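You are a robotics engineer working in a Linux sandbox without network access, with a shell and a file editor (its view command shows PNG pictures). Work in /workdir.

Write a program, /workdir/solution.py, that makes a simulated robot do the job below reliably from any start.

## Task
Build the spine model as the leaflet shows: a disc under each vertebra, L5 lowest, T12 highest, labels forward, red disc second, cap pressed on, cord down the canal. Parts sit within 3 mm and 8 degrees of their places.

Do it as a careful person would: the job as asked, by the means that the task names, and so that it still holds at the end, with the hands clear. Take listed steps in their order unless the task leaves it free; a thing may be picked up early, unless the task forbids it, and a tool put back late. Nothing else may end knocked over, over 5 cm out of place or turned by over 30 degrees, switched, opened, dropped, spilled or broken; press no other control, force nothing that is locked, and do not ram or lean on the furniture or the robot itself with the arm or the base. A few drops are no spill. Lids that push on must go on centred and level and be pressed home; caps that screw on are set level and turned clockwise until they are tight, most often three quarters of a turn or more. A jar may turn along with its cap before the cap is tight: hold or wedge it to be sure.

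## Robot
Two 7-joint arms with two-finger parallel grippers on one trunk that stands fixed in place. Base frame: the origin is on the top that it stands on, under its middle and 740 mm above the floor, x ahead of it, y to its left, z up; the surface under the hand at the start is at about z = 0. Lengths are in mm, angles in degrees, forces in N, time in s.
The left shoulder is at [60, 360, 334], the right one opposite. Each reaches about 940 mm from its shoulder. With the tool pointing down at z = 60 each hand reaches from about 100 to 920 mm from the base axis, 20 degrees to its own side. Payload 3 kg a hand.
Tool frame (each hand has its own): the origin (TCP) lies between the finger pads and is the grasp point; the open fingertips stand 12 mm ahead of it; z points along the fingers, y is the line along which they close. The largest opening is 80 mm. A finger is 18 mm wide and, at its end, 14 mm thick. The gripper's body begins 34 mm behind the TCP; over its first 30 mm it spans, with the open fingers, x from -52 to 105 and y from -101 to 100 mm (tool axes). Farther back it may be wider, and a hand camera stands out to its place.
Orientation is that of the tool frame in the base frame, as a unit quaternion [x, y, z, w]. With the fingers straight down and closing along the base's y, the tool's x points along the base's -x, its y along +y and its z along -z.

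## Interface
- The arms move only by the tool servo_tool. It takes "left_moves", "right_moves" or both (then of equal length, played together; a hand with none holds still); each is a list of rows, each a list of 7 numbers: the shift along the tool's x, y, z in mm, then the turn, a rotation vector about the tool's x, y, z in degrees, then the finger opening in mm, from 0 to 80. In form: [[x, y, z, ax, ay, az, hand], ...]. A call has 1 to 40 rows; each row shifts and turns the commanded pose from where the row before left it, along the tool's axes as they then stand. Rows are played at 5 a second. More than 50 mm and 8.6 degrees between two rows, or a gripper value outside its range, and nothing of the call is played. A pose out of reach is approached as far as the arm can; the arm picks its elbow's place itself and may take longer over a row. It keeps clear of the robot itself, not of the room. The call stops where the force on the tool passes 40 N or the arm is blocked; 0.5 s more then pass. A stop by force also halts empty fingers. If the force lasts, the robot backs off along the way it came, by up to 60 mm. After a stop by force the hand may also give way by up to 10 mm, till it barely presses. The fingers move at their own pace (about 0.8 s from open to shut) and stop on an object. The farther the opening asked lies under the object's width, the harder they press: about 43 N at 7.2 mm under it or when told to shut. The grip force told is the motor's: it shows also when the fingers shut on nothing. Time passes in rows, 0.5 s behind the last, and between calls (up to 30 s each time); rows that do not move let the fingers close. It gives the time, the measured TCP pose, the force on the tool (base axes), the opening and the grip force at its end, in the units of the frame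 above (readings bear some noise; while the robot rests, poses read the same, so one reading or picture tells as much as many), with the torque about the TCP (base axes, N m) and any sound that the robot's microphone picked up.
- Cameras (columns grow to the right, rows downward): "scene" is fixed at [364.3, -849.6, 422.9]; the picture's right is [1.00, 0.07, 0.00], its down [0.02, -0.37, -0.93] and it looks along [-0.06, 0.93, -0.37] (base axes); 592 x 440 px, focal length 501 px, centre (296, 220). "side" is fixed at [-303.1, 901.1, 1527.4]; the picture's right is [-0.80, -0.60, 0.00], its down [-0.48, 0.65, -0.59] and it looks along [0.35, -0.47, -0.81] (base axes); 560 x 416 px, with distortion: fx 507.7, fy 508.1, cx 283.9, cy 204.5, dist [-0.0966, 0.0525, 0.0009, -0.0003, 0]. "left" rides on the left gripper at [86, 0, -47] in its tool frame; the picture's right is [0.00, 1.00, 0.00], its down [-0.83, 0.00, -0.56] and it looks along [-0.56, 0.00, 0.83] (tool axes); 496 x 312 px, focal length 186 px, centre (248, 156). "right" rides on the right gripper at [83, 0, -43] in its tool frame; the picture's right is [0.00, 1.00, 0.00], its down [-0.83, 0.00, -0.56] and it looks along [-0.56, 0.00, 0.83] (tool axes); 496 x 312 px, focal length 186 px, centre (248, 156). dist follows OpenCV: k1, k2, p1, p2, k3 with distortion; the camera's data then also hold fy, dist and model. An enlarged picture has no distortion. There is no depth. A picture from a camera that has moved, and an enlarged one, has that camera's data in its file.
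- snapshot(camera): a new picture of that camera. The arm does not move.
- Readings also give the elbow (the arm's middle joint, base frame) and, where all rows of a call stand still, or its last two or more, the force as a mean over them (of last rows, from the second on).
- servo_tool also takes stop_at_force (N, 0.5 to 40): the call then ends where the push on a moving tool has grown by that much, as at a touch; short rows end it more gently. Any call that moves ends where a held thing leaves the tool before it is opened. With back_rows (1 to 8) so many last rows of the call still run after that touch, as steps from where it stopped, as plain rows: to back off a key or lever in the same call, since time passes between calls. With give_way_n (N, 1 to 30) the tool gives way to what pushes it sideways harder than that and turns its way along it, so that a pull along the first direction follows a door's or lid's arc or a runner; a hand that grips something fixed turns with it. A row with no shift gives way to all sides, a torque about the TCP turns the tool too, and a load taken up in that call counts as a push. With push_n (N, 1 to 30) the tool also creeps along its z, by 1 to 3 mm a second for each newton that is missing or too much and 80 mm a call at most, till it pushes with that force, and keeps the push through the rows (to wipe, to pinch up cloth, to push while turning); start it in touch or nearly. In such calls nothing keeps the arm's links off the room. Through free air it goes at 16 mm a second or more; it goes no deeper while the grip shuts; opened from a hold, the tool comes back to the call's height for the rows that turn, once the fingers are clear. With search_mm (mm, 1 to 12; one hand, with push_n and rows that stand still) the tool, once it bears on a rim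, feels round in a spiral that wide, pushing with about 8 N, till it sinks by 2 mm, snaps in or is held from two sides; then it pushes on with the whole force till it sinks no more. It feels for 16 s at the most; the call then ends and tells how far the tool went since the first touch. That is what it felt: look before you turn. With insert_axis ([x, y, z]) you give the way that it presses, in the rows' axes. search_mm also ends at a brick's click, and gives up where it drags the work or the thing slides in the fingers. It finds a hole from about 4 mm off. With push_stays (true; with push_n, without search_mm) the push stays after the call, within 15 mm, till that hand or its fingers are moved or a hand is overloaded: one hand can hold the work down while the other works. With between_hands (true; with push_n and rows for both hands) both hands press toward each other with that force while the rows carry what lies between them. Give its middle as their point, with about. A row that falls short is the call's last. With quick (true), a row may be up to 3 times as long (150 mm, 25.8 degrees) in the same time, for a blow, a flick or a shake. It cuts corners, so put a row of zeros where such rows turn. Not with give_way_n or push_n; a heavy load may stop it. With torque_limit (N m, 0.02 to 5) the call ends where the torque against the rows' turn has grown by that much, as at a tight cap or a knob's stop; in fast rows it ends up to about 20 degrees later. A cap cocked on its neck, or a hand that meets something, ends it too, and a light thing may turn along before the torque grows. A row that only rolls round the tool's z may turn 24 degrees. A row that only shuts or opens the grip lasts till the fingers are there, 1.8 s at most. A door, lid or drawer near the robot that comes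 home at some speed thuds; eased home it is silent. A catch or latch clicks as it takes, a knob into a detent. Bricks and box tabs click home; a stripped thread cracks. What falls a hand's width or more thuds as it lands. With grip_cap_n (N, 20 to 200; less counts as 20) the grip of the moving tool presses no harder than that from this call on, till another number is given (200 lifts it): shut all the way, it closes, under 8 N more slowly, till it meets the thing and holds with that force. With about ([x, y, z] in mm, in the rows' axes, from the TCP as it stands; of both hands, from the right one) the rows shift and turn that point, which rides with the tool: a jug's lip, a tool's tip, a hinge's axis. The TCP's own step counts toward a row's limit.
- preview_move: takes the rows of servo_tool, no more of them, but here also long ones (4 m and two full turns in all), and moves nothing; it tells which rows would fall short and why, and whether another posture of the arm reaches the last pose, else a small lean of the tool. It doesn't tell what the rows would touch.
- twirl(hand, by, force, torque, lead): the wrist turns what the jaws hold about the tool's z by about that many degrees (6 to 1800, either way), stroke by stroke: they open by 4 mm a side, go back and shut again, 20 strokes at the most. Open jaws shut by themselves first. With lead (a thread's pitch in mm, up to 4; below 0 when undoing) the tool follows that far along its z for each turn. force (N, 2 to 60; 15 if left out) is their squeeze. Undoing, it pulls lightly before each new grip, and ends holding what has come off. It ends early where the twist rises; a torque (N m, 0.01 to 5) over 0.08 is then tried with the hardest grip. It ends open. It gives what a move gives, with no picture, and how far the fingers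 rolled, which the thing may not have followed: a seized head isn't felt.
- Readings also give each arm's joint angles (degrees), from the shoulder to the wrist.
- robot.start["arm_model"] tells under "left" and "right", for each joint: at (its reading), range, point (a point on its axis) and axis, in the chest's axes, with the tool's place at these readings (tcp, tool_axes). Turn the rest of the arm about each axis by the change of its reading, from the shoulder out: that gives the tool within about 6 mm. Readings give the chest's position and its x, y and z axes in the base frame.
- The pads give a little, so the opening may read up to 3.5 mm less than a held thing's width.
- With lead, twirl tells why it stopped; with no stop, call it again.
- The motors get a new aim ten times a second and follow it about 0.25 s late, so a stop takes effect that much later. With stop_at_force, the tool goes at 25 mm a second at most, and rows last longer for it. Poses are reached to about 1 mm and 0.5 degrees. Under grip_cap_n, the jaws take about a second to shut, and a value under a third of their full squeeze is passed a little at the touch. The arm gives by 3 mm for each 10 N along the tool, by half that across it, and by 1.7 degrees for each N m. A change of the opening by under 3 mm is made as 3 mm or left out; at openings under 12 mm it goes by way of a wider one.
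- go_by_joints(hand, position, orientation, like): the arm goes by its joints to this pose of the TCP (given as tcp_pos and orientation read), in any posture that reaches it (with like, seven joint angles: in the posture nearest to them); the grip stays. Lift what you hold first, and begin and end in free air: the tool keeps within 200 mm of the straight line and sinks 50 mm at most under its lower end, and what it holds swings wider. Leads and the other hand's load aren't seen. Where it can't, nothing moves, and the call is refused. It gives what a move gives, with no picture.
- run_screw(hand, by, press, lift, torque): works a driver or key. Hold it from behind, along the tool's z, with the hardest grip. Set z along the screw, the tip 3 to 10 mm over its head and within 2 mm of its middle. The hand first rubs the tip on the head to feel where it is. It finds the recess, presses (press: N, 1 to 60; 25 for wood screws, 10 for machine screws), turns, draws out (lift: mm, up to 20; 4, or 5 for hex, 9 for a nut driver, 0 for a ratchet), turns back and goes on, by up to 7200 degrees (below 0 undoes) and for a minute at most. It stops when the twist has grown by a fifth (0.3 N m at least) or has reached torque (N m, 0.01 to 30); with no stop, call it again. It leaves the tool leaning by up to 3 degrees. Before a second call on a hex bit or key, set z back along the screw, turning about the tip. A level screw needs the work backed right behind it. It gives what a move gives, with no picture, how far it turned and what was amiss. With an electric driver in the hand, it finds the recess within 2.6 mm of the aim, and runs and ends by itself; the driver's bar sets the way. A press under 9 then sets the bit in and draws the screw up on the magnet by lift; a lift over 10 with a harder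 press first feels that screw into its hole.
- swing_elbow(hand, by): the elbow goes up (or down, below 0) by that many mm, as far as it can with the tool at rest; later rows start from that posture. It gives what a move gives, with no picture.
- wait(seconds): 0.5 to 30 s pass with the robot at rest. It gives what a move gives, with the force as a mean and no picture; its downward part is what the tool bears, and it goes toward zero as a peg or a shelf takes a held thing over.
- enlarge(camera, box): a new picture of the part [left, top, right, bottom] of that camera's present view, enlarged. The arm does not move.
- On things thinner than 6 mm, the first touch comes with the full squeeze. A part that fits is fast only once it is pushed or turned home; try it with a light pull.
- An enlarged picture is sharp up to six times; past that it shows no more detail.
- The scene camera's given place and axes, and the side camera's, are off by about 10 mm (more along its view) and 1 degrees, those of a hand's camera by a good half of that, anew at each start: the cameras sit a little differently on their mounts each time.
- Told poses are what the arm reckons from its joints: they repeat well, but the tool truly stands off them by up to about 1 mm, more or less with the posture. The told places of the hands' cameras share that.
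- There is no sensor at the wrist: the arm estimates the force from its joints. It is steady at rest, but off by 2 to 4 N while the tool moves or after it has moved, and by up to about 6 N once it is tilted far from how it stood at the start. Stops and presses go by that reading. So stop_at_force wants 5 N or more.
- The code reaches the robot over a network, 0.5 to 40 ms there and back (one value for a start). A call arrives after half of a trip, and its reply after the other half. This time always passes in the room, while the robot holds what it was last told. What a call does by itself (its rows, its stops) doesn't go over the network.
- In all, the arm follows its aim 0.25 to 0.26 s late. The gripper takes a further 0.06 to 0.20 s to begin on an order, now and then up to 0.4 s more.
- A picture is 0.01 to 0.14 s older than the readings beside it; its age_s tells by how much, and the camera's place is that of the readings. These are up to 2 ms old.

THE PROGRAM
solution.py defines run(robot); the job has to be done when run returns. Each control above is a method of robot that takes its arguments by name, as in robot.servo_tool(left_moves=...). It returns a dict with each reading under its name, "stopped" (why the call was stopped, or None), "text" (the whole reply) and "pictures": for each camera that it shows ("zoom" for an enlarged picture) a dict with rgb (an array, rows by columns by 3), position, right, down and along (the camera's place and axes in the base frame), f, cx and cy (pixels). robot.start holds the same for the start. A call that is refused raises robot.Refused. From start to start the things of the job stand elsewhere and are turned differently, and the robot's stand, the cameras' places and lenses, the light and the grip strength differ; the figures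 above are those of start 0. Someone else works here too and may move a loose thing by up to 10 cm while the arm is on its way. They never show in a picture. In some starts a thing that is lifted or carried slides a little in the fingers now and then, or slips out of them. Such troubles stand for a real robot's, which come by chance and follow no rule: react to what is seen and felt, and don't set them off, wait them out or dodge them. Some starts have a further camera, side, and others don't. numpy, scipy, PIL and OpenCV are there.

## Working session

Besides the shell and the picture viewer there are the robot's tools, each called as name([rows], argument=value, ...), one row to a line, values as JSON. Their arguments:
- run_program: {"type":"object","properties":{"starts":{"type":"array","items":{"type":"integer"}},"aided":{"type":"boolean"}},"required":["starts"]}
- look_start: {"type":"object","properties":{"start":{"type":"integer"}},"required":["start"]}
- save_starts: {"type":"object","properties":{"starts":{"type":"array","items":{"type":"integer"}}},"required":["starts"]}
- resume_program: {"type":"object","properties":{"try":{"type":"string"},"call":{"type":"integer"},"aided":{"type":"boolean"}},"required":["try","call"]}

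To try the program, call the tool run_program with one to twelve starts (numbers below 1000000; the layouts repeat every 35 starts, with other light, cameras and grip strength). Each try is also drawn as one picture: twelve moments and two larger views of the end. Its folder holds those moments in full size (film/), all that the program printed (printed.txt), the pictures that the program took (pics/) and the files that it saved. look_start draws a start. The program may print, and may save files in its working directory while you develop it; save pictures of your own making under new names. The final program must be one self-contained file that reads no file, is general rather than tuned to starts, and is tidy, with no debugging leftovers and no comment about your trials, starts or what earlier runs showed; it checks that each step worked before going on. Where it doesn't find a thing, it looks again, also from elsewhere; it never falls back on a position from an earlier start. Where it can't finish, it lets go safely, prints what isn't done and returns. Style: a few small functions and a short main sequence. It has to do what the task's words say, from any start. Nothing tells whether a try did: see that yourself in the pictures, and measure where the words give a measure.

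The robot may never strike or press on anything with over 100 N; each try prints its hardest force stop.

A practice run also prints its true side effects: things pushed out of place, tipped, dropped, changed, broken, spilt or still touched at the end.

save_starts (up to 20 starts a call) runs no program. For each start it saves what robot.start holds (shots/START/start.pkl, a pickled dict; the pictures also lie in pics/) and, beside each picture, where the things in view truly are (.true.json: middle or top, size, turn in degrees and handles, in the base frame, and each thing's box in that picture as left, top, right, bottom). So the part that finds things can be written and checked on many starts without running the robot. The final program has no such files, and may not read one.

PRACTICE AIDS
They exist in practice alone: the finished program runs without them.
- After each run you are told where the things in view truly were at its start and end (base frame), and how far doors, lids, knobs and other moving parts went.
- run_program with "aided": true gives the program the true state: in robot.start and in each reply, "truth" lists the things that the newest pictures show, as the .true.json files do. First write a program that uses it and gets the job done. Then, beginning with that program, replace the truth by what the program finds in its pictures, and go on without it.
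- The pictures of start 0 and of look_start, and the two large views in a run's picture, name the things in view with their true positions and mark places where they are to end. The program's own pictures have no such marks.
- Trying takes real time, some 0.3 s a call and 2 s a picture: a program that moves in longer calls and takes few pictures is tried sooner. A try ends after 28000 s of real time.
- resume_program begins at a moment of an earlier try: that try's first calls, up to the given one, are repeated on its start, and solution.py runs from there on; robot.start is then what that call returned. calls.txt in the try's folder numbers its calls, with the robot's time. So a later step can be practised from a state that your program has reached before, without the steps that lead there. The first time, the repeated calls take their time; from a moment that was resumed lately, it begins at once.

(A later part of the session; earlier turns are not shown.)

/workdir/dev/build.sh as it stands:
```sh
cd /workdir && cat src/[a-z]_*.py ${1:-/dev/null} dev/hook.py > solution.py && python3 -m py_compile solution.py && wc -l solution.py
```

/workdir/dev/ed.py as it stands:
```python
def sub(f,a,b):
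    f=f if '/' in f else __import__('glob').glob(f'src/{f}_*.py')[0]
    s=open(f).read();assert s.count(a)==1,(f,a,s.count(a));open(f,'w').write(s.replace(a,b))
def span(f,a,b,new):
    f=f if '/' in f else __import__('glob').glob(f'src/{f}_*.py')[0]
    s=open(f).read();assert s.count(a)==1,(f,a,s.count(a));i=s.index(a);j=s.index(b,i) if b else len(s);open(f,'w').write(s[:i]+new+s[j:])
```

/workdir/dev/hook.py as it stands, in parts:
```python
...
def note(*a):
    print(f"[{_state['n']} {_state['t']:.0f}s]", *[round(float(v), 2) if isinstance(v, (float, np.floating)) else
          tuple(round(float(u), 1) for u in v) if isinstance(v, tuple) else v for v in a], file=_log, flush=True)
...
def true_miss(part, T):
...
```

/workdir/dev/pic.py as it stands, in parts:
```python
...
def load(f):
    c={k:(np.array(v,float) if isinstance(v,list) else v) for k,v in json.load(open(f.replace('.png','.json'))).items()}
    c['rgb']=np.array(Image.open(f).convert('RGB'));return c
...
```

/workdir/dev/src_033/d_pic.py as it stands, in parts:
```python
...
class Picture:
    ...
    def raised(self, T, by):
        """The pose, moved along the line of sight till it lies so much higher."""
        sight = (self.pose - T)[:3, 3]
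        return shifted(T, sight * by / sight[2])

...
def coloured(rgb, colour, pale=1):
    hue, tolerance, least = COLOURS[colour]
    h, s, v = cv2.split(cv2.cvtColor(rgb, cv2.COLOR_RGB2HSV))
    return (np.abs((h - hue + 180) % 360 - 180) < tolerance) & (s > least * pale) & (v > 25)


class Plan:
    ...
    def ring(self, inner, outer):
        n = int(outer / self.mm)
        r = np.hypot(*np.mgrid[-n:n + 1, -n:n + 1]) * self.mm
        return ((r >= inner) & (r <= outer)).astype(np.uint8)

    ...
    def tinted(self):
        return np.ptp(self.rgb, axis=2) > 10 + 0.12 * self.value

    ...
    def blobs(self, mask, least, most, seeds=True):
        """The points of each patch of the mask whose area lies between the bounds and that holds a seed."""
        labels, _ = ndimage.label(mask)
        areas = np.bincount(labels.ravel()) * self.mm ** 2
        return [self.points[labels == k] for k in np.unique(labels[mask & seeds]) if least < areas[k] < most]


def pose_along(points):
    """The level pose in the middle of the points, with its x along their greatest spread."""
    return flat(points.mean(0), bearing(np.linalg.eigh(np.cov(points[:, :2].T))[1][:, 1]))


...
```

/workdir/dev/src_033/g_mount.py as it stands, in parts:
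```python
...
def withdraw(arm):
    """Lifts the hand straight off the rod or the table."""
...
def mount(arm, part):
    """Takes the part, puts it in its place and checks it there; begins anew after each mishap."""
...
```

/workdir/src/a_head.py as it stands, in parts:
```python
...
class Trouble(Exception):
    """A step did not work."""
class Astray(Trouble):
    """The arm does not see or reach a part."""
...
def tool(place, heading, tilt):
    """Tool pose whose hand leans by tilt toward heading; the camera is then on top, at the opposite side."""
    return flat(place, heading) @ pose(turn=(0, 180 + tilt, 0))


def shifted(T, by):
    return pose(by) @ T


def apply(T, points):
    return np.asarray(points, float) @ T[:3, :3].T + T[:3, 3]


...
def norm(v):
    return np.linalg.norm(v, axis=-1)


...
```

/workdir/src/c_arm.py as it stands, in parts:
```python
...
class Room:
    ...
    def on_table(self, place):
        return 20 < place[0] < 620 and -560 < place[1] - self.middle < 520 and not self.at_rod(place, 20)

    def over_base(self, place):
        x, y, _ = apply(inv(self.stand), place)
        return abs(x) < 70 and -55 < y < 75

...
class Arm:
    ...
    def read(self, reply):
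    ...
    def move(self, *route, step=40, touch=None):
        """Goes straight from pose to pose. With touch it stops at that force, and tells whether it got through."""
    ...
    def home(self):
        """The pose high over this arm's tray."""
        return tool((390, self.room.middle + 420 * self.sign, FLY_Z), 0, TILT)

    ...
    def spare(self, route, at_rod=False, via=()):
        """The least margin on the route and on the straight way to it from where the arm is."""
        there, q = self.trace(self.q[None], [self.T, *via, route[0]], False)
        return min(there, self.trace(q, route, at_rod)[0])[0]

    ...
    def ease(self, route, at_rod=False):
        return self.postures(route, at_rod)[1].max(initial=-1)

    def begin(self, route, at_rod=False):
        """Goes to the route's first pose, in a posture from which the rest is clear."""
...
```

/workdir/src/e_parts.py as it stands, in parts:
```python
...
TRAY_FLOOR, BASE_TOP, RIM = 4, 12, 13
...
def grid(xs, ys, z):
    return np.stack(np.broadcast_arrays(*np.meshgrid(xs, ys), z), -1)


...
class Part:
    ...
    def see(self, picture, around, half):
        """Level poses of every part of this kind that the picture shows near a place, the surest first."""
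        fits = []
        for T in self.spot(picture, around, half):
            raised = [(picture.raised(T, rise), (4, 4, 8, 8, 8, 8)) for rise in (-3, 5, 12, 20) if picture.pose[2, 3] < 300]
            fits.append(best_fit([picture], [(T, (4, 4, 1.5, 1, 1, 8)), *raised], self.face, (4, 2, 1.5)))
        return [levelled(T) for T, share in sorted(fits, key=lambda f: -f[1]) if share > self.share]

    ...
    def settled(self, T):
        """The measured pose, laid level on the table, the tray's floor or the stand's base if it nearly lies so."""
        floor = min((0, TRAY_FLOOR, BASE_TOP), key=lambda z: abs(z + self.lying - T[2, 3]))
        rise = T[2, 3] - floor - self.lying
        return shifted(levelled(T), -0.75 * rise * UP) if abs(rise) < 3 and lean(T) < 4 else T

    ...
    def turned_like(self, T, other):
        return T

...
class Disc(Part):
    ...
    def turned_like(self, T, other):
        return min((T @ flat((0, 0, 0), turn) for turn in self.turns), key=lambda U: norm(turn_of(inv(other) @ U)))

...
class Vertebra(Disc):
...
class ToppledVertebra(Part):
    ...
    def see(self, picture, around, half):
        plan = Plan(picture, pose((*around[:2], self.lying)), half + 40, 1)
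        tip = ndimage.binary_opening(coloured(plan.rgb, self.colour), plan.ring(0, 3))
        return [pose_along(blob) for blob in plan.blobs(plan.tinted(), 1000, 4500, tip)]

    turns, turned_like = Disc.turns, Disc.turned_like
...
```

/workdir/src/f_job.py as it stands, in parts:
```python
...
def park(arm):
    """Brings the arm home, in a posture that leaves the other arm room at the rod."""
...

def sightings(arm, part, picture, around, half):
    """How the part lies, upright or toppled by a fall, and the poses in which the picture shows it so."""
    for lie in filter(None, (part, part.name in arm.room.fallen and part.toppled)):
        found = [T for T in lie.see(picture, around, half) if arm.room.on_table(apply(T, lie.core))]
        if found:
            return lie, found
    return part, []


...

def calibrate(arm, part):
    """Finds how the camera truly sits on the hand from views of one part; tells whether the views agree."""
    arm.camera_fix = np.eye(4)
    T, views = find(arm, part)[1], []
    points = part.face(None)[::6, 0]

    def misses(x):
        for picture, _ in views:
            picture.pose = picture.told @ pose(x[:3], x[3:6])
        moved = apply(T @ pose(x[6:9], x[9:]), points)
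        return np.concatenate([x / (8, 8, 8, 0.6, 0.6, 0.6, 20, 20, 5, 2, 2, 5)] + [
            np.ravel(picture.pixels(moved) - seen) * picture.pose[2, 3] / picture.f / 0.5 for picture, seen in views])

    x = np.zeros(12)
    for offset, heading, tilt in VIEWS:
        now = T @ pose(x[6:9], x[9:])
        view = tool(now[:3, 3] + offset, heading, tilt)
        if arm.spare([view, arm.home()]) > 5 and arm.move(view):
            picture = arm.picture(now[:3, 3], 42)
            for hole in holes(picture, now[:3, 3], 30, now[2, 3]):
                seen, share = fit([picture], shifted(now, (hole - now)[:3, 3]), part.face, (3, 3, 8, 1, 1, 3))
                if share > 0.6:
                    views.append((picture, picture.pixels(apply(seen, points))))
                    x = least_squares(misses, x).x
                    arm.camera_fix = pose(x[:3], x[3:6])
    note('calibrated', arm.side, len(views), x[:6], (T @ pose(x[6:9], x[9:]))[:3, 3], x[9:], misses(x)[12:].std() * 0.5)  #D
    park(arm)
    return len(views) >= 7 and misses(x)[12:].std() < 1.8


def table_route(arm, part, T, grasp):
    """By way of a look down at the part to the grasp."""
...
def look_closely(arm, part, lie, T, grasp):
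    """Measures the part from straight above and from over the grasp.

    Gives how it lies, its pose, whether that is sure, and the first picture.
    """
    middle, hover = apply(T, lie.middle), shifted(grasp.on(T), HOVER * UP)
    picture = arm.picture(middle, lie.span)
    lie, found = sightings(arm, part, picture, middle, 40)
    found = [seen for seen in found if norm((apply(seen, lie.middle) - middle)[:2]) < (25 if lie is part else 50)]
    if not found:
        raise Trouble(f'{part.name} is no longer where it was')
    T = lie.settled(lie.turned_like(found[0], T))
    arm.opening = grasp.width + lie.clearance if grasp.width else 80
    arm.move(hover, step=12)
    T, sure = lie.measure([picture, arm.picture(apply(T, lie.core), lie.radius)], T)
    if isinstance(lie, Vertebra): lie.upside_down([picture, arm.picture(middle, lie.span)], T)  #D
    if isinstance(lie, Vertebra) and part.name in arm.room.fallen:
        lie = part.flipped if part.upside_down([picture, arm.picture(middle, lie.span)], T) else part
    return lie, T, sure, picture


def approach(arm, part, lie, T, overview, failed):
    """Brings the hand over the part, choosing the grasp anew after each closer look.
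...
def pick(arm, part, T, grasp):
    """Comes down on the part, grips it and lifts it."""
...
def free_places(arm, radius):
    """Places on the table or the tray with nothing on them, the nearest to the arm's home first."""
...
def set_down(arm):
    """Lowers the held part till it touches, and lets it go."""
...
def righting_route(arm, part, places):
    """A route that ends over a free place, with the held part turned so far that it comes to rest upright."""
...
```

```bash
cd /workdir && cat src/g_mount.py; echo ------; cat dev/hook.py; echo -----; cat dev/res.py; echo -----; cat dev/stress.py
```

```text
# ---------------------------------------------------------------- mounting

ATTEMPTS = 12


def locate_rod(arm):
    """Measures the stand anew, and then the rod's top with the camera straight over it."""
    room = arm.room
    for radius in (150, 100, 100, 100):
        stand = spot_stand(arm.picture(room.stand[:3, 3], radius), room.stand[:3, 3], radius)
        if stand is None:
            raise Trouble('the stand is no longer where it was')
        room.stand = stand
        if norm((arm.camera(arm.T) - stand)[:2, 3]) > 2.5:
            arm.move(arm.eye_over(arm.T, stand[:3, 3]))
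        elif radius == 100:
            break
    top = stand @ pose(ROD_TOP * UP)
    picture = arm.picture(top[:3, 3], 5)
    top, share = max((fit([picture], top @ pose(shift), lambda eye: ROD, (2, 2, 2, 0.001, 0.001, 0.3), (1.6, 1, 0.7))
                      for shift in grid((0, -2, 2), (0, -2, 2), 0).reshape(-1, 3)), key=lambda result: result[1])
    note('rod', top[:2, 3], bearing(top[:, 0]), (inv(stand) @ top)[:3, 3], turn_of(inv(stand) @ top)[2], share)  #D
    if share > 0.5:
        room.stand = flat(top[:3, 3] * (1, 1, 0), bearing(top[:, 0]))


def measure_load(arm, part):
    """Measures how the part lies in the fingers."""
    T = arm.T @ arm.load
    pictures = [arm.picture(apply(T, point), radius) for point, radius in part.details]
    guesses = [(guess, part.slide) for guess in (T, *part.slid(pictures[0], T))]
    seen, share = best_fit(pictures, guesses, part.outline, (3, 1.5, 0.7))
    note('load', (inv(T) @ seen)[:3, 3], turn_of(inv(T) @ seen), share, arm.width, true_miss(part, seen))  #D
    if share < 0.33:
        raise Trouble(f'{part.name} lies askew in the fingers')
    arm.hold(part, inv(arm.T) @ seen)


def line_up(arm, goal):
    """Comes down to the goal in steps that take out the arm's sideways error."""
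    arm.move(shifted(goal, 6 * UP))
    for height in (3, 0, 0, 0):
        miss = (shifted(goal, height * UP) - arm.T)[:3, 3]
        if norm(miss[:2]) > 0.3 or abs(miss[2]) > 1:
            arm.move(shifted(arm.T, miss * (0.6, 0.6, 1)))


def enter(arm, entry):
    """Lowers the held part through its entry, feeling round if it lands on the rim; tells whether it went in."""
    line_up(arm, shifted(entry, 5 * UP))
    note('lined up', (arm.T - entry)[:3, 3], turn_of(arm.T @ inv(entry)))  #D
    arm.rise(-15, step=1.5, touch=7)
    if (entry - arm.T)[2, 3] < 6:
        note('landed', (arm.T - entry)[:3, 3], arm.force)  #D
        arm.rows([[0] * 6] * 2, push_n=5, search_mm=3, insert_axis=(-arm.T[2, :3]).tolist())
    note('entered', (arm.T - entry)[:3, 3], arm.force, arm.width)  #D
    return (entry - arm.T)[2, 3] > 6


def press(arm):
    """Presses the held cap till it snaps."""
    along = arm.T[:3, 2]
    way = -UP - along * along[2]       # the arm gives twice as much along the tool as across it
    start = arm.T
    for _ in range(16):
        snapped = 'snap' in arm.heard or 'click' in arm.heard
        if arm.force[2] < 34:
            arm.move(shifted(arm.T, 1.3 * way / norm(way)))
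        note('press', (arm.T - start)[:3, 3], arm.force)  #D
        if snapped:
            break
    arm.move(shifted(arm.T, -0.13 * arm.force[2] * way))
    return snapped


def put(arm, part):
    """Brings the held part over its entry, feels it in, leads it down and lets it go."""
    turn = best_turn(arm, part, arm.load)[0]
    arm.begin(rod_route(arm, part, turn, arm.load), at_rod=True)
    if not isinstance(part, Cord):
        arm.move(rod_route(arm, part, turn, arm.load)[1])
        locate_rod(arm)
    arm.move(rod_route(arm, part, turn, arm.load)[2])
    measure_load(arm, part)
    *_, entry, lowest = rod_route(arm, part, turn, arm.load)
    if not enter(arm, entry):
        raise Trouble(f'{part.name} did not go in')
    arm.rise(min(0, (lowest - arm.T)[2, 3]), step=4, touch=9)
    note('led', (arm.T - lowest)[:3, 3], arm.force, arm.width, 'margin', arm.margin(arm.q[None], True))  #D
    if isinstance(part, Cap) and not press(arm):
        raise Trouble('the cap did not snap on')
    arm.grip(max(40, arm.width + 12))
    arm.room.seen[part.name] = arm.room.stand[:3, 3]


def withdraw(arm):
    """Lifts the hand straight off the rod or the table."""
    z = arm.T[2, 3]
    if z > SACRUM_TOP and arm.room.at_rod(arm.T[:3, 3], 60):
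        arm.rise(max(0, FLY_Z + 70 * bool(arm.part) - z), step=20)
    elif z < 80:
        arm.rise(80 - z, step=5, touch=25)


def in_place(arm, part):
    """Looks down on the spine, from further sides if need be, to see whether the part sits in its place."""
    stand = arm.room.stand
    high = arm.home() if isinstance(part, Cord) else arm.T
    views = [arm.eye_over(high, apply(stand, (side * x, y, 0))) for x, y in ((55, 20), (35, 60), (45, -15)) for side in (-1, 1)]
    for view in sorted(views, key=lambda view: -np.clip(arm.spare([view]), 0, EASY))[:4]:
        arm.begin([view])
        if part.sits(arm.picture(apply(stand, (0, 20, part.top)), 60), stand):
            return True
    return False


def mount(arm, part):
    """Takes the part, puts it in its place and checks it there; begins anew after each mishap."""
    room, failed, tries_left, astray = arm.room, [], 0, False
    for attempt in range(ATTEMPTS):
        try:
            if attempt:
                withdraw(arm)
                if not arm.part and room.at_rod(room.seen.get(part.name, UP), 40) and in_place(arm, part):
                    del room.seen[part.name]
                    break
                note('AGAIN')  #D
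                park(arm)
                find_stand(arm.other)
            if astray:
                arm, astray = arm.other, False
            if arm.part and not tries_left:
                set_down(arm)
            if not arm.part:
                tries_left = 0
                take(arm, part, failed)
                tries_left = 2
            tries_left -= 1
            put(arm, part)
        except Trouble as trouble:
            say(f'Trying again: {trouble}.')
            note('TROUBLE', trouble)  #D
            astray = isinstance(trouble, Astray)
    else:
        raise Trouble(f'{part.name} could not be mounted')
    if isinstance(part, Vertebra):
        room.built = part.top
    park(arm)


def let_go(arm):
    """Puts back what the arm holds and takes the hand away."""
    try:
        withdraw(arm)
        if arm.part:
            set_down(arm)
        park(arm)
    except Trouble as trouble:
        print(f'While letting go: {trouble}.')


# ---------------------------------------------------------------- the job

def parts_in_order():
    parts, top = [], SACRUM_TOP
    for name, colour in LEVELS.items():
        disc = Disc('the red disc', 'red') if name == 'L4' else Disc('a blue disc', 'sky')
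        for part in (disc, Vertebra(name, colour)):
            part.top = top = top + part.height
            parts.append(part)
    return parts + [Cap(), Cord()]


def prepare(left, right, parts):
    """Brings the arms home, finds what stands in their way and calibrates their cameras."""
    room = left.room
    for arm in (right, left):
        arm.move(shifted(arm.T, (-20, 0, FLY_Z - arm.T[2, 3])), arm.home())
        set_white(arm)
    find_stand(left)
    room.middle = room.stand[1, 3]
    for arm in (right, left):
        park(arm)
        set_white(arm)
    room.leaflet = spot_leaflet(left.picture(), room.middle)
    room.heaps = spot_heaps(right.picture())
    note('leaflet', room.leaflet[:2, 3], bearing(room.leaflet[:, 0]), room.heaps)  #D
    for arm, samples in ((right, (2, 0, 2)), (left, (1, 5, 9))):
        if not any(calibrate(arm, parts[k]) for k in samples):
            raise Trouble(f'the {arm.side} camera could not be calibrated')


def run(robot):
    room = Room()
    left, right = Arm(robot, 'left', room), Arm(robot, 'right', room)
    left.other, right.other = right, left
    parts = parts_in_order()
    try:
        prepare(left, right, parts)
        while parts:
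            note('==', parts[0].name)  #D
            mount(left if parts[0].side == 'left' else right, parts[0])
            parts.pop(0)
        print('The spine model is built.')
        note('DONE')  #D
    except Trouble as trouble:
        note('FAILED', trouble)  #D
        print(f'Stopped: {trouble}. Not mounted:', ', '.join(part.name for part in parts))
        let_go(left)
        let_go(right)
------
# ---- dev hook
import time as _time, traceback as _tb
np.set_printoptions(precision=2, suppress=True, linewidth=200)
_log = open('log.txt', 'w'); _state = dict(n=0, t=0, truth=None)
def note(*a):
    print(f"[{_state['n']} {_state['t']:.0f}s]", *[round(float(v), 2) if isinstance(v, (float, np.floating)) else
          tuple(round(float(u), 1) for u in v) if isinstance(v, tuple) else v for v in a], file=_log, flush=True)
def describe(G):
    return f'y{G[1, 3]:.0f} h{bearing(-G[:, 0]):.0f} t{180 - lean(G):.0f}'
def true_miss(part, T):
    if not _state['truth']: return ''
    key = {'the cap': 'cap', 'the cord': 'cord'}.get(part.name) or (part.colour + '-tip' if isinstance(part, (Vertebra, ToppledVertebra)) else 'disc')
    mid = (0, 93, 0) if key == 'cord' else (0, 26.5, -8.5) if 'tip' in key else (0, 0, -getattr(part, "height", 0) / 2)
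    things = _state['truth']; things = things['things'] if isinstance(things, dict) else things
    c = [t for t in things if key in t['name']]
    if not c: return 'true?'
    t = min(c, key=lambda t: norm(t['centre'] - apply(T, mid)))
    return f"TRUE{(apply(inv(T), t['centre']) - mid).round(1)} yaw{(t['yaw'] - bearing(T[:, 0]) + 90) % 180 - 90:.0f} tilt{t['tilt']}"
class _Robot:
    def __init__(s, r): s.r = r; s.start = r.start; s.Refused = r.Refused
    def __getattr__(s, name):
        def call(**k):
            try: out = getattr(s.r, name)(**k)
            except s.Refused as e:
                _state['n'] += 1; note('REFUSED', name, str(e)[:150]); raise
            _state['n'] += 1; _state['t'] = out.get('t', _state['t']); _state['truth'] = out.get('truth', _state['truth'])
            extra = [l for l in out['text'].split('\n') if 'heard' in l or 'search' in l.lower() or 'touch' in l.lower()]
            if out.get('stopped') or extra: note('  !', name, out.get('stopped'), *[e[:260] for e in extra])
            return out
        return call
_run = run
def run(robot):
    t0 = _time.process_time()
    try: _run(_Robot(robot))
    except Exception: _tb.print_exc(); note(_tb.format_exc())
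    note('cpu', _time.process_time() - t0)
def say(*a): pass
_rec = open('rec.pkl', 'wb'); _picture = Arm.picture
def _pic(s, around=None, radius=0):
    import pickle, sys
    p = _picture(s, around, radius); f = sys._getframe(1); part = f.f_locals.get('part')
    pickle.dump(dict(n=_state['n'], side=s.side, white=s.white, fix=s.camera_fix, around=around, tool=s.T, load=s.load, q=s.q, oq=s.other.q,
                     by=f.f_code.co_name, part=part and part.name, top=getattr(part, 'top', 0), T=f.f_locals.get('T'), room=vars(s.room), truth=_state['truth']), _rec); _rec.flush()
    return p
Arm.picture = _pic
-----
"""res.py RUN CALL first last [body.py]: builds a solution that resumes there and mounts parts[first:last]"""
import sys,pickle,os,numpy as np
run,call=sys.argv[1].replace('_','_start'),int(sys.argv[2])
f=open(f'runs/{run}/rec.pkl','rb');S={}
while True:
    try: r=pickle.load(f)
    except Exception: break
    if r['n']>call: break
    S[r['side']]=(r['fix'].tolist(),np.array(r['white']).tolist());room=r['room']
n=int(run.split('start')[1]);st=pickle.load(open(f'shots/{n%35}/start.pkl','rb'))
body=open(sys.argv[5]).read() if len(sys.argv)>5 else f'''
def body(robot,room,L,R,parts):
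    room.built=max([p.top for p in parts[:{sys.argv[3]}] if isinstance(p,Vertebra)],default=0)
    p=parts[{sys.argv[3]}];A=L if p.side=='left' else R
    room.fallen.add(p.name)
    if A.width<3: room.seen[p.name]=A.T[:3,3]*(1,1,0);withdraw(A);park(A)
    for part in parts[{sys.argv[3]}:{sys.argv[4]}]:
        note('==',part.name);mount(L if part.side=='left' else R,part)
    note('DONE')
'''
open('dev/extra.py','w').write(f'''
def run(robot):
    r=robot.wait(seconds=0.5);robot.start=dict(robot.start,**{{k:v for k,v in r.items() if k!='pictures'}})
    robot.start['pictures']={{s:robot.snapshot(camera=s)['pictures'][s] for s in ('left','right')}}
    robot.start.setdefault('arm_model',{st['arm_model']!r})
    room=Room();L,R=Arm(robot,'left',room),Arm(robot,'right',room);L.other=R;R.other=L
    room.stand=np.array({room['stand'].tolist()});room.middle={float(room['middle'])};room.leaflet=np.array({room['leaflet'].tolist()})
    for A in (L,R): A.camera_fix,A.white=map(np.array,{S!r}[A.side])
    room.heaps=spot_heaps(R.picture()) if R.T[2,3]>350 else [];note(room.heaps)
    body(robot,room,L,R,parts_in_order())
'''+body)
os.system('sh dev/build.sh dev/extra.py')
-----
_drop = dict(d=None); _rows, _step, _mount = Arm.rows, Arm.step_to, mount
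def _now(s):
    _drop['d'] = None; note('DROP', s.T[:3, 3], apply(inv(s.room.stand), s.T[:3, 3]))
    s.robot.servo_tool(**{s.side + '_moves': [[0] * 6 + [min(80, s.width + 14)]]})
    s.read(s.robot.servo_tool(**{s.side + '_moves': [[0] * 7]}))
def _r(s, rows, **o):
    if not (s.part and _drop['d']) or o: return _rows(s, rows, **o)
    k = int(_drop['d'] / 0.2) + 1
    if k > len(rows):
        _drop['d'] -= 0.2 * len(rows); return _rows(s, rows)
    _rows(s, rows[:k]); _now(s)
def _s(s, q):
    r = _step(s, q)
    if s.part and _drop['d']:
        _drop['d'] -= 1
        if _drop['d'] <= 0: _now(s)
    return r
Arm.rows, Arm.step_to = _r, _s
_rng = None; _lost = [0]
def mount(arm, part):
    global _rng
    _rng = _rng or np.random.default_rng(int(arm.white[0] * 1e5))
    _drop['d'] = _rng.uniform(0.7, 3.5); part.top -= _lost[0] * isinstance(part, Disc)
    if isinstance(part, Cord) and _lost[0]:
        globals()['in_place'] = lambda *a: True
        def _put(arm, part): arm.begin(rod_route(arm, part, best_turn(arm, part, arm.load)[0], arm.load), at_rod=True); note('TROUBLE held'); set_down(arm); arm.room.seen[part.name] = arm.room.stand[:3, 3]
        globals()['put'] = _put
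    try: _mount(arm, part)
    except Trouble as t:
        note('FAILED', t); _lost[0] += getattr(part, 'height', 0); let_go(arm); let_go(arm.other)
ATTEMPTS = 7
```

resume_program(try="026_start22", call=127, aided=true)

```text
start 22: the program ran to its end; ended at 373 s after 216 calls; force stops 0; side effects: none; picture: runs/034_start22/film.png
truly, at the start (base frame, mm): sacrum stand middle [299.0, 74.0, 161.0], turned 90.0 degrees; spinal disc middle [226.0, -256.0, 9.0], turned -93.0 degrees; purple-tipped vertebra middle [355.0, 362.0, 20.0], turned -81.0 degrees; bulging disc middle [306.0, -205.0, 9.0], turned -108.0 degrees; blue-tipped vertebra middle [242.0, 451.0, 20.0], turned -90.0 degrees; spinal disc middle [253.0, -127.0, 9.0], turned -98.0 degrees; green-tipped vertebra middle [362.0, 260.0, 20.0], turned -86.0 degrees; spinal disc middle [292.0, -270.0, 9.0], turned -93.0 degrees; yellow-tipped vertebra middle [248.0, 355.0, 20.0], turned -81.0 degrees; spinal disc middle [240.0, -191.0, 9.0], turned -108.0 degrees; orange-tipped vertebra middle [350.0, 458.0, 20.0], turned -90.0 degrees; spinal disc middle [320.0, -141.0, 9.0], turned -98.0 degrees; red-tipped vertebra middle [255.0, 253.0, 20.0], turned -86.0 degrees; spinal cord rod middle [380.0, -244.0, 18.0], turned 168.0 degrees; end cap middle [231.0, -381.0, 12.0], turned 150.0 degrees; health booklet middle [684.0, -76.0, 388.0], turned -90.0 degrees
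truly, at the end (base frame, mm): sacrum stand middle [299.0, 74.0, 161.0], turned 90.0 degrees; spinal disc middle [226.0, -256.0, 9.0], turned -93.0 degrees; bulging disc middle [306.0, -205.0, 9.0], turned -108.0 degrees; blue-tipped vertebra middle [242.0, 451.0, 20.0], turned -90.0 degrees; spinal disc middle [253.0, -127.0, 9.0], turned -98.0 degrees; green-tipped vertebra middle [362.0, 260.0, 20.0], turned -86.0 degrees; spinal disc middle [309.0, 74.0, 105.0], turned -91.0 degrees; yellow-tipped vertebra middle [261.0, 328.0, 20.0], turned -79.0 degrees; spinal disc middle [240.0, -191.0, 9.0], turned -108.0 degrees; orange-tipped vertebra middle [350.0, 458.0, 20.0], turned -90.0 degrees; spinal disc middle [320.0, -141.0, 9.0], turned -98.0 degrees; red-tipped vertebra middle [255.0, 253.0, 20.0], turned -86.0 degrees; spinal cord rod middle [380.0, -244.0, 18.0], turned 168.0 degrees; end cap middle [231.0, -381.0, 12.0], turned 150.0 degrees; vertebra tray middle [298.0, 356.0, 7.0], turned -86.0 degrees; spine leaflet middle [561.0, 387.0, 133.0], turned -90.0 degrees
Traceback (most recent call last):
  File "solution.py", line 1517, in run
    try: _run(_Robot(robot))
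         ~~~~^^^^^^^^^^^^^^^
  File "solution.py", line 1474, in run
    body(robot,room,L,R,parts_in_order())
    ~~~~^^^^^^^^^^^^^^^^^^^^^^^^^^^^^^^^^
  File "solution.py", line 1482, in body
    note('==',part.name);mount(L if part.side=='left' else R,part)
                         ~~~~~^^^^^^^^^^^^^^^^^^^^^^^^^^^^^^^^^^^^
  File "solution.py", line 1399, in mount
    raise Trouble(f'{part.name} could not be mounted')
<run_path>.Trouble: L5 could not be mounted
```

```bash
cd /workdir && cat runs/034_start22/log.txt | cut -c1-220 | head -60; ls runs/034_start22/ runs/034_start22/film; head -140 runs/034_start22/calls.txt | tail -20 | cut -c1-200
```

```text
[4 134s] [(array([ 136.59, -578.35]), np.float64(74.3361259694814))]
[4 134s] == L5
[5 140s]   ! servo_tool None heard: thud, thud
[25 141s] grasp L5 Top [348.76 115.31  56.  ] 90.08 5.0 False 0.0 y-37 h-90 t34 0
[28 147s] TROUBLE L5 is no longer where it was
[28 147s] AGAIN
[34 158s] stand [309.67  74.62] 90.08
[41 164s] grasp L5 Top [348.91 115.1   56.  ] 90.03 3.5 False 1.5 y-37 h-120 t34 0
[41 164s] way 7 25.6 76.77 52.57
[47 174s] swung left 22.58 24.11 118 [ 72.  23. -36. 126.  17.  71.  -6.]
[49 174s] TROUBLE L5 is no longer where it was
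[49 174s] AGAIN
[55 185s] stand [309.4   73.61] 89.59
[62 191s] grasp L5 Top [349.12 114.71  56.  ] 89.92 2.0 False 3.0 y-38 h-30 t34 0
[65 196s] TROUBLE L5 is no longer where it was
[65 196s] AGAIN
[71 205s] stand [309.77  73.58] 90.01
[78 211s] grasp L5 Top [349.01 115.76  56.  ] 89.93 -0.31 False 1.5 y-37 h-60 t34 0
[80 214s] TROUBLE L5 is no longer where it was
[80 214s] AGAIN
[86 222s] stand [309.86  73.21] 90.11
[93 228s] grasp L5 Top [348.83 116.09  56.  ] 89.88 -4.0 False 9.0 y-37 h-90 t34 0
[96 232s] TROUBLE L5 is no longer where it was
[96 232s] AGAIN
[102 242s] stand [309.87  74.52] 89.91
[109 248s] grasp L5 Top [349.13 115.29  56.  ] 90.07 -4.18 False 0.0 y-38 h-90 t0 0
[109 248s] way 29 2.82 78.95 65.17
[113 255s] swung left 2.4 2.82 26 [112. -26. -82. 156. -46.  38.  71.]
[115 255s] TROUBLE L5 is no longer where it was
[115 255s] AGAIN
[115 255s] way 7 20.2 3.91 41.17
[119 261s] swung left 77.79 77.8 129 [ 68. -48. -64. 119. -32. 120.  18.]
[124 265s] stand [310.18  74.77] 90.1
[131 272s] grasp L5 Top [349.12 116.07  56.  ] 89.94 -5.5 False 10.5 y-37 h-120 t34 0
[133 276s] TROUBLE L5 is no longer where it was
[133 276s] AGAIN
[139 284s] stand [309.78  73.84] 89.48
[146 291s] grasp L5 Top [348.92 116.38  56.  ] 89.91 -7.0 False 12.0 y-38 h-30 t34 0
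[149 296s] TROUBLE L5 is no longer where it was
[149 296s] AGAIN
[155 304s] stand [309.36  75.1 ] 89.32
[162 309s] grasp L5 Top [348.62 116.57  56.  ] 89.9 -8.47 False 4.5 y-38 h-0 t34 0
[164 313s] TROUBLE L5 is no longer where it was
[164 313s] AGAIN
[164 313s] way 7 10.7 -1.5 66.45
[171 322s] swung left 77.79 77.79 125 [ 67. -47. -64. 119. -31. 120.  18.]
[176 328s] stand [309.63  74.59] 90.03
[183 333s] grasp L5 Top [348.84 115.3   56.  ] 89.99 -9.97 False 10.5 y-37 h-60 t34 0
[185 337s] TROUBLE L5 is no longer where it was
[185 337s] AGAIN
[191 345s] stand [310.04  74.16] 90.03
[198 352s] grasp L5 Top [349.1  113.72  56.  ] 90.32 -13.0 False 18.0 y-37 h-90 t34 0
[201 356s] TROUBLE L5 is no longer where it was
[201 356s] AGAIN
[207 364s] stand [309.4   73.95] 89.37
[214 370s] grasp L5 Top [348.9  116.34  56.  ] 90.02 -12.74 False 9.0 y-38 h-90 t0 0
[216 373s] TROUBLE L5 is no longer where it was
[216 373s] Traceback (most recent call last):
  File "solution.py", line 1517, in run
    try: _run(_Robot(robot))
runs/034_start22/:
calls.txt
film
film.png
log.txt
pics
printed.txt
rec.pkl
solution.py

runs/034_start22/film:
00_132s.png
01_151s.png
02_161s.png
03_179s.png
04_199s.png
05_221s.png
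06_236s.png
07_264s.png
08_295s.png
09_331s.png
10_348s.png
11_373s.png
121 125.2 s servo_tool
122 127.5 s go_by_joints
123 128.6 s go_by_joints
124 129.7 s go_by_joints
125 131.3 s go_by_joints
126 132.4 s go_by_joints
127 133.5 s go_by_joints
128 134.5 s wait
129 134.6 s snapshot
130 134.6 s snapshot
131 134.6 s snapshot
132 139.8 s servo_tool
133 140.6 s servo_tool
134 140.6 s enlarge
135 140.7 s enlarge
136 140.8 s enlarge
137 140.9 s enlarge
138 141.0 s enlarge
139 141.1 s enlarge
140 141.2 s enlarge
```

View /workdir/runs/034_start22/film.png

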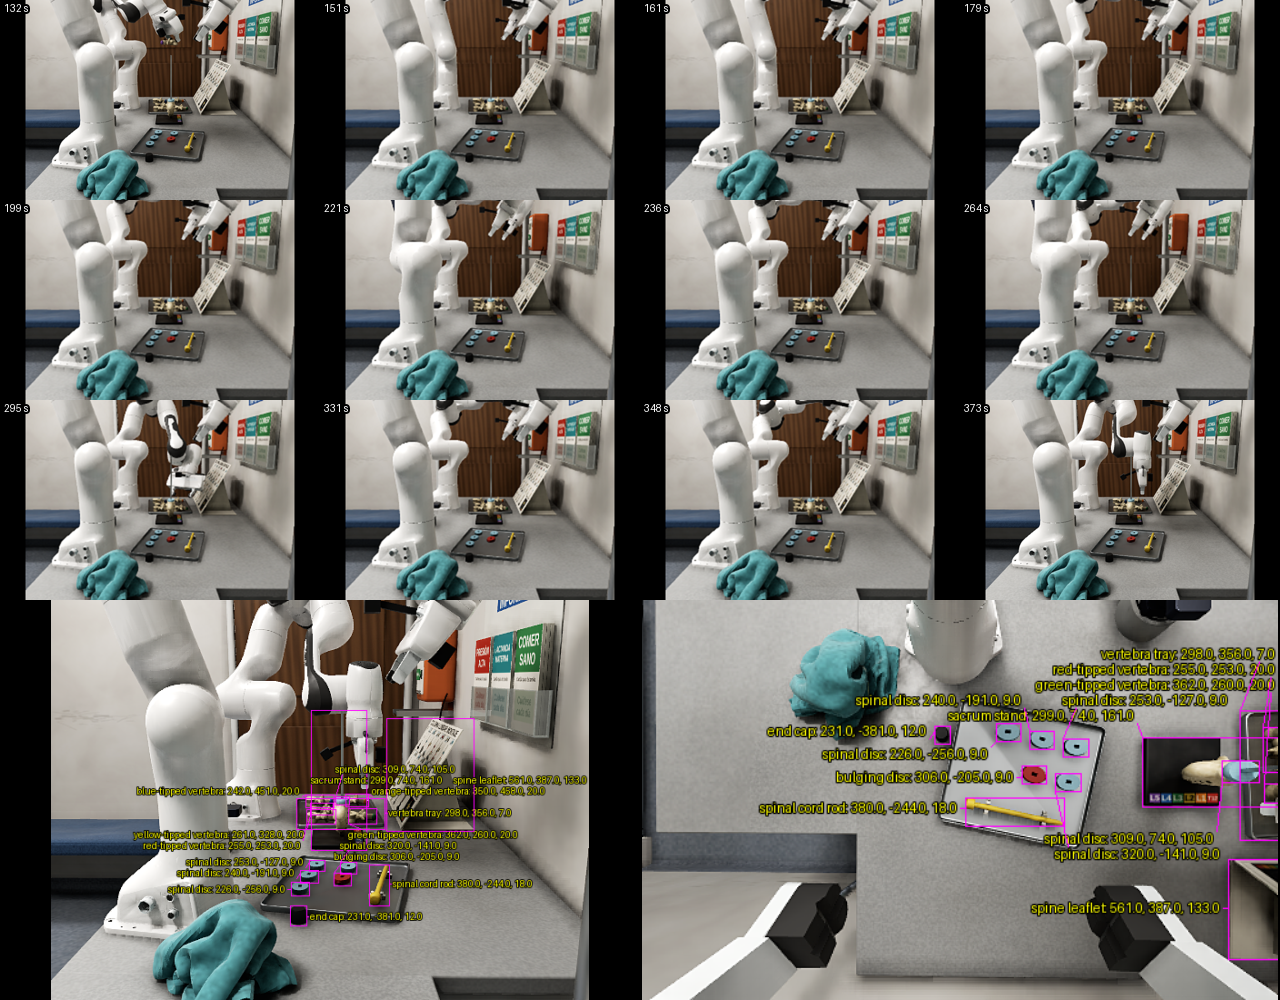

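```bash
cd /workdir && ls runs/034_start22/pics | grep png | head -50 | tr '\n' ' '; python3 - <<'E'
import pickle
f=open('runs/034_start22/rec.pkl','rb')
last=None
while True:
    try: r=pickle.load(f)
    except Exception: break
    t=r['truth']; t=t['things'] if isinstance(t,dict) else t
    c=[(x['centre'],x['yaw'],x['tilt']) for x in (t or []) if 'purple' in x['name']]
    if c and c!=last: print(r['n'],r['side'],c); last=c
E
```

```text
151_left.png 152_right.png 153_right.png 157_zoom.png 158_zoom.png 159_zoom.png 160_zoom.png 161_zoom.png 162_zoom.png 163_zoom.png 164_zoom.png 165_zoom.png 166_zoom.png 167_zoom.png 168_zoom.png 169_zoom.png 170_zoom.png 171_zoom.png 172_zoom.png 173_zoom.png 174_zoom.png 175_left.png 178_zoom.png 183_zoom.png 185_zoom.png 191_zoom.png 192_zoom.png 193_left.png 202_zoom.png 207_zoom.png 209_zoom.png 215_zoom.png 216_zoom.png 217_left.png 220_zoom.png 225_zoom.png 227_zoom.png 233_zoom.png 234_zoom.png 235_left.png 237_zoom.png 242_zoom.png 244_zoom.png 249_zoom.png 250_zoom.png 251_left.png 254_zoom.png 259_zoom.png 261_zoom.png 266_zoom.png 4 right [([233.0, 69.0, 388.0], 90.0, 0)]
7 left [([-98.0, 237.0, 16.0], 85.0, 0)]
```

```bash
cd /workdir && cat dev/ed.py && python3 - <<'E'
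exec(open('dev/ed.py').read())
sub('e','''        return [pose_along(blob) for blob in plan.blobs(plan.tinted(), 1000, 4500, tip)]
''','''        bone = plan.tinted() & coloured(plan.rgb, 'cream') & ~coloured(plan.rgb, 'cream', 12)
        return [pose_along(blob) for blob in plan.blobs(ndimage.binary_closing(bone | tip, plan.ring(0, 3)), 1000, 4500, tip)]
''')
span('f','def sightings(','def calibrate(','''def lies(arm, part):
    """The ways in which the part may lie: upright, or toppled by a fall."""
    return [part, part.toppled] if part.toppled and part.name in arm.room.fallen else [part]


def find(arm, part):
    """How such a part lies and its pose, looked for tile by tile from high up, first where it was last seen."""
    room = arm.room
    tray = np.array([300, room.middle + 310 * arm.sign, 15])
    near = room.seen.get(part.name, tray)
    tiles = grid(np.arange(-2, 3) * 120, np.arange(-3, 2) * 180 * arm.sign, 0).reshape(-1, 3) + tray
    for lie, (x, y, z) in itertools.product(lies(arm, part), ((0, 0, 0), (-30, -200, 0), (-80, -400, 30), (60, 100, 0))):
        view = shifted(arm.home(), (x, y * arm.sign, z))
        if y and arm.spare([view]) < 0:
            continue
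        arm.begin([view])
        for tile in [near, *sorted(tiles, key=lambda tile: norm(tile - near))]:
            picture = arm.picture(tile, 115)
            found = [T for T in lie.see(picture, tile, 160) if room.on_table(apply(T, lie.core))]
            if found:
                T = min(found, key=lambda T: norm(T[:3, 3] - near) // 25)
                higher = picture.raised(T, BASE_TOP + lie.lying - T[2, 3])
                return lie, higher if room.over_base(apply(higher, lie.core)) else T
    raise Astray(f'the {arm.side} camera does not see {part.name}')


''')
sub('f','''    lie, found = sightings(arm, part, picture, middle, 40)
    found = [seen for seen in found if norm((apply(seen, lie.middle) - middle)[:2]) < (25 if lie is part else 50)]
    if not found:
        raise Trouble(f'{part.name} is no longer where it was')
    T = lie.settled(lie.turned_like(found[0], T))
''','''    found = [(way, seen) for way in lies(arm, part) for seen in way.see(picture, middle, 40)
             if norm((apply(seen, way.middle) - middle)[:2]) < (50 if part.toppled in (way, lie) else 25)]
    if not found:
        raise Trouble(f'{part.name} is no longer where it was')
    lie, seen = found[0]
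    T = lie.settled(lie.turned_like(seen, T))
''')
E
grep -n "def calibrate" -B3 -A2 src/f_job.py
cat > dev/b_flip.py <<'E'
def body(robot,room,L,R,parts):
    part=parts[1]
    park(L);park(R)
    # turn it over by hand
    failed=[];L.opening=80
    lie,T=find(L,part)
    overview, places = L.picture(apply(T, lie.middle), 115), free_places(L, part.span - 6)
    lie,T,grasp,serves=approach(L,part,lie,lie.settled(T),overview,failed)
    g=replace(part.flipped.grasps[-1],pose=tool((0,68,-3),90,57))
    route=table_route(L,part,T,g);note('ease',L.ease(route))
    L.opening=30;L.begin(route);L.move(route[1]);pick(L,part.flipped,T,g)
    L.picture()
    L.way_down=righting_route(L,part.flipped,places);set_down(L);L.picture();robot.snapshot(camera='scene')
    note(true_miss(part,np.eye(4)))
    withdraw(L);park(L);L.picture()
    note(true_miss(part,np.eye(4)),[t for t in _state['truth'] if 'purple' in t['name']] if isinstance(_state['truth'],list) else '')
    room.fallen.add(part.name)
    mount(L,part)
    note('DONE')
E
grep -n "==" runs/033_start70/log.txt | head -4
```

```text
def sub(f,a,b):
    f=f if '/' in f else __import__('glob').glob(f'src/{f}_*.py')[0]
    s=open(f).read();assert s.count(a)==1,(f,a,s.count(a));open(f,'w').write(s.replace(a,b))
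def span(f,a,b,new):
    f=f if '/' in f else __import__('glob').glob(f'src/{f}_*.py')[0]
    s=open(f).read();assert s.count(a)==1,(f,a,s.count(a));i=s.index(a);j=s.index(b,i) if b else len(s);open(f,'w').write(s[:i]+new+s[j:])
72-    raise Astray(f'the {arm.side} camera does not see {part.name}')
73-
74-
75:def calibrate(arm, part):
76-    """Finds how the camera truly sits on the hand from views of one part; tells whether the views agree."""
77-    arm.camera_fix = np.eye(4)
5:[72 67s] == a blue disc
15:[106 107s] == L5
31:[147 156s] == the red disc
44:[187 202s] == L4
```

```bash
cd /workdir && python3 dev/res.py 033_70 106 1 2 dev/b_flip.py && python3 -c "import ast;ast.parse(open('solution.py').read())"
```

```text
1536 solution.py
```

resume_program(try="033_start70", call=106, aided=true)

```text
start 70: the program ran to its end; ended at 119 s after 19 calls; force stops 0; side effects: none; picture: runs/035_start70/film.png
truly, at the start (base frame, mm): sacrum stand middle [296.0, 68.0, 161.0], turned 27.0 degrees; spinal disc middle [233.0, -272.0, 9.0], turned -81.0 degrees; purple-tipped vertebra middle [357.0, 361.0, 20.0], turned -85.0 degrees; bulging disc middle [301.0, -206.0, 9.0], turned -96.0 degrees; blue-tipped vertebra middle [251.0, 458.0, 20.0], turned -94.0 degrees; spinal disc middle [233.0, -140.0, 9.0], turned -86.0 degrees; green-tipped vertebra middle [357.0, 259.0, 20.0], turned -90.0 degrees; spinal disc middle [301.0, -272.0, 9.0], turned -81.0 degrees; yellow-tipped vertebra middle [250.0, 362.0, 20.0], turned -85.0 degrees; spinal disc middle [233.0, -206.0, 9.0], turned -96.0 degrees; orange-tipped vertebra middle [359.0, 457.0, 20.0], turned -94.0 degrees; spinal disc middle [301.0, -140.0, 9.0], turned -86.0 degrees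; red-tipped vertebra middle [250.0, 260.0, 20.0], turned -90.0 degrees; spinal cord rod middle [381.0, -228.0, 18.0], turned 180.0 degrees; end cap middle [231.0, -391.0, 12.0], turned -87.0 degrees; health booklet middle [684.0, -76.0, 388.0], turned -90.0 degrees
truly, at the end (base frame, mm): sacrum stand middle [295.0, 67.0, 161.0], turned 27.0 degrees; spinal disc middle [233.0, -272.0, 9.0], turned -81.0 degrees; purple-tipped vertebra middle [357.0, 361.0, 20.0], turned -85.0 degrees; bulging disc middle [301.0, -206.0, 9.0], turned -96.0 degrees; blue-tipped vertebra middle [251.0, 458.0, 20.0], turned -94.0 degrees; spinal disc middle [233.0, -140.0, 9.0], turned -86.0 degrees; green-tipped vertebra middle [357.0, 259.0, 20.0], turned -90.0 degrees; spinal disc middle [300.0, 59.0, 105.0], turned -153.0 degrees; yellow-tipped vertebra middle [250.0, 362.0, 20.0], turned -85.0 degrees; spinal disc middle [233.0, -206.0, 9.0], turned -96.0 degrees; orange-tipped vertebra middle [359.0, 457.0, 20.0], turned -94.0 degrees; spinal disc middle [301.0, -140.0, 9.0], turned -86.0 degrees; red-tipped vertebra middle [250.0, 260.0, 20.0], turned -90.0 degrees; spinal cord rod middle [381.0, -228.0, 18.0], turned 180.0 degrees; end cap middle [231.0, -391.0, 12.0], turned -87.0 degrees; vertebra tray middle [300.0, 360.0, 7.0], turned -90.0 degrees
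Traceback (most recent call last):
  File "solution.py", line 1525, in run
    try: _run(_Robot(robot))
         ~~~~^^^^^^^^^^^^^^^
  File "solution.py", line 1472, in run
    body(robot,room,L,R,parts_in_order())
    ~~~~^^^^^^^^^^^^^^^^^^^^^^^^^^^^^^^^^
  File "solution.py", line 1483, in body
    L.opening=30;L.begin(route);L.move(route[1]);pick(L,part.flipped,T,g)
                 ~~~~~~~^^^^^^^
  File "solution.py", line 346, in begin
    raise Trouble(f'the {self.side} arm finds no clear way')
<run_path>.Trouble: the left arm finds no clear way
```

```bash
cd /workdir && cat runs/035_start70/log.txt | cut -c1-220 | head -70
```

```text
[4 108s] [(array([ 142.28, -584.77]), np.float64(66.29647734552555))]
[13 113s] grasp L5 Ver [332.53 359.37  27.86] -85.98 11.97 True 0.0 y0 h90 t34 51.0
[18 119s] pick [332.2  359.46  27.5 ] [-0.63 -0.74] -85.19 0.89 TRUE[ 0.4 -1.6  1.3] yaw0 tilt0
[19 119s] depth 6 0.89
[19 119s] grasp L5 Ver [332.2  359.46  27.88] -85.19 13.48 True -1.5 y0 h90 t34 51.0
[19 119s] ease -1.0
[19 119s] Traceback (most recent call last):
  File "solution.py", line 1525, in run
    try: _run(_Robot(robot))
         ~~~~^^^^^^^^^^^^^^^
  File "solution.py", line 1472, in run
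    body(robot,room,L,R,parts_in_order())
    ~~~~^^^^^^^^^^^^^^^^^^^^^^^^^^^^^^^^^
  File "solution.py", line 1483, in body
    L.opening=30;L.begin(route);L.move(route[1]);pick(L,part.flipped,T,g)
                 ~~~~~~~^^^^^^^
  File "solution.py", line 346, in begin
    raise Trouble(f'the {self.side} arm finds no clear way')
<run_path>.Trouble: the left arm finds no clear way

[19 119s] cpu 1.59
```

```bash
cd /workdir && cat > dev/b_flip.py <<'E'
def body(robot,room,L,R,parts):
    global righting_route
    part=parts[1]
    park(L);park(R)
    room.fallen.add(part.name)
    real,rr,g=Vertebra.upside_down,righting_route,part.flipped.grasps[-1]
    keep=g.pose;g.pose=tool((0,68,-4),90,57)
    Vertebra.upside_down=lambda s,p,T:True
    def rr2(*a):
        Vertebra.upside_down=real;g.pose=keep
        return rr(*a)
    righting_route=rr2
    sd=globals()['set_down']
    def sd2(arm):
        g0=arm.grip
        def g1(o):
            note('release at',arm.T[:3,3],arm.force,arm.width);robot.enlarge(camera='scene',box=[180,100,420,280]);arm.picture();g0(o);arm.picture()
        arm.grip=g1;sd(arm);del arm.grip;arm.picture()
        t=_state['truth'];t=t['things'] if isinstance(t,dict) else t
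        note([(x['centre'],x['yaw'],x['tilt']) for x in t if 'purple' in x['name']])
    globals()['set_down']=sd2
    globals()['ATTEMPTS']=4
    mount(L,part)
    note('DONE')
E
python3 dev/res.py 033_70 106 1 2 dev/b_flip.py
```

```text
1541 solution.py
```

resume_program(try="033_start70", call=106, aided=true)

```text
start 70: the program ran to its end; ended at 620 s after 561 calls; force stops 0; side effects: none; picture: runs/036_start70/film.png
truly, at the start (base frame, mm): sacrum stand middle [296.0, 68.0, 161.0], turned 27.0 degrees; spinal disc middle [233.0, -272.0, 9.0], turned -81.0 degrees; purple-tipped vertebra middle [357.0, 361.0, 20.0], turned -85.0 degrees; bulging disc middle [301.0, -206.0, 9.0], turned -96.0 degrees; blue-tipped vertebra middle [251.0, 458.0, 20.0], turned -94.0 degrees; spinal disc middle [233.0, -140.0, 9.0], turned -86.0 degrees; green-tipped vertebra middle [357.0, 259.0, 20.0], turned -90.0 degrees; spinal disc middle [301.0, -272.0, 9.0], turned -81.0 degrees; yellow-tipped vertebra middle [250.0, 362.0, 20.0], turned -85.0 degrees; spinal disc middle [233.0, -206.0, 9.0], turned -96.0 degrees; orange-tipped vertebra middle [359.0, 457.0, 20.0], turned -94.0 degrees; spinal disc middle [301.0, -140.0, 9.0], turned -86.0 degrees; red-tipped vertebra middle [250.0, 260.0, 20.0], turned -90.0 degrees; spinal cord rod middle [381.0, -228.0, 18.0], turned 180.0 degrees; end cap middle [231.0, -391.0, 12.0], turned -87.0 degrees; health booklet middle [684.0, -76.0, 388.0], turned -90.0 degrees
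truly, at the end (base frame, mm): sacrum stand middle [295.0, 67.0, 161.0], turned 27.0 degrees; spinal disc middle [233.0, -272.0, 9.0], turned -81.0 degrees; purple-tipped vertebra middle [488.0, -111.0, 16.0], turned 153.0 degrees; bulging disc middle [301.0, -206.0, 9.0], turned -96.0 degrees; blue-tipped vertebra middle [251.0, 458.0, 20.0], turned -94.0 degrees; spinal disc middle [233.0, -140.0, 9.0], turned -86.0 degrees; green-tipped vertebra middle [357.0, 259.0, 20.0], turned -90.0 degrees; spinal disc middle [300.0, 59.0, 105.0], turned -153.0 degrees; yellow-tipped vertebra middle [250.0, 362.0, 20.0], turned -85.0 degrees; spinal disc middle [233.0, -206.0, 9.0], turned -96.0 degrees; orange-tipped vertebra middle [359.0, 457.0, 20.0], turned -94.0 degrees; spinal disc middle [301.0, -140.0, 9.0], turned -86.0 degrees; red-tipped vertebra middle [250.0, 260.0, 20.0], turned -90.0 degrees; spinal cord rod middle [381.0, -228.0, 18.0], turned 180.0 degrees; end cap middle [231.0, -391.0, 12.0], turned -87.0 degrees; disc tray middle [305.0, -230.0, 9.0], turned -90.0 degrees
Traceback (most recent call last):
  File "solution.py", line 1530, in run
    try: _run(_Robot(robot))
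         ~~~~^^^^^^^^^^^^^^^
  File "solution.py", line 1472, in run
    body(robot,room,L,R,parts_in_order())
    ~~~~^^^^^^^^^^^^^^^^^^^^^^^^^^^^^^^^^
  File "solution.py", line 1495, in body
    mount(L,part)
    ~~~~~^^^^^^^^
  File "solution.py", line 1397, in mount
    raise Trouble(f'{part.name} could not be mounted')
<run_path>.Trouble: L5 could not be mounted
```

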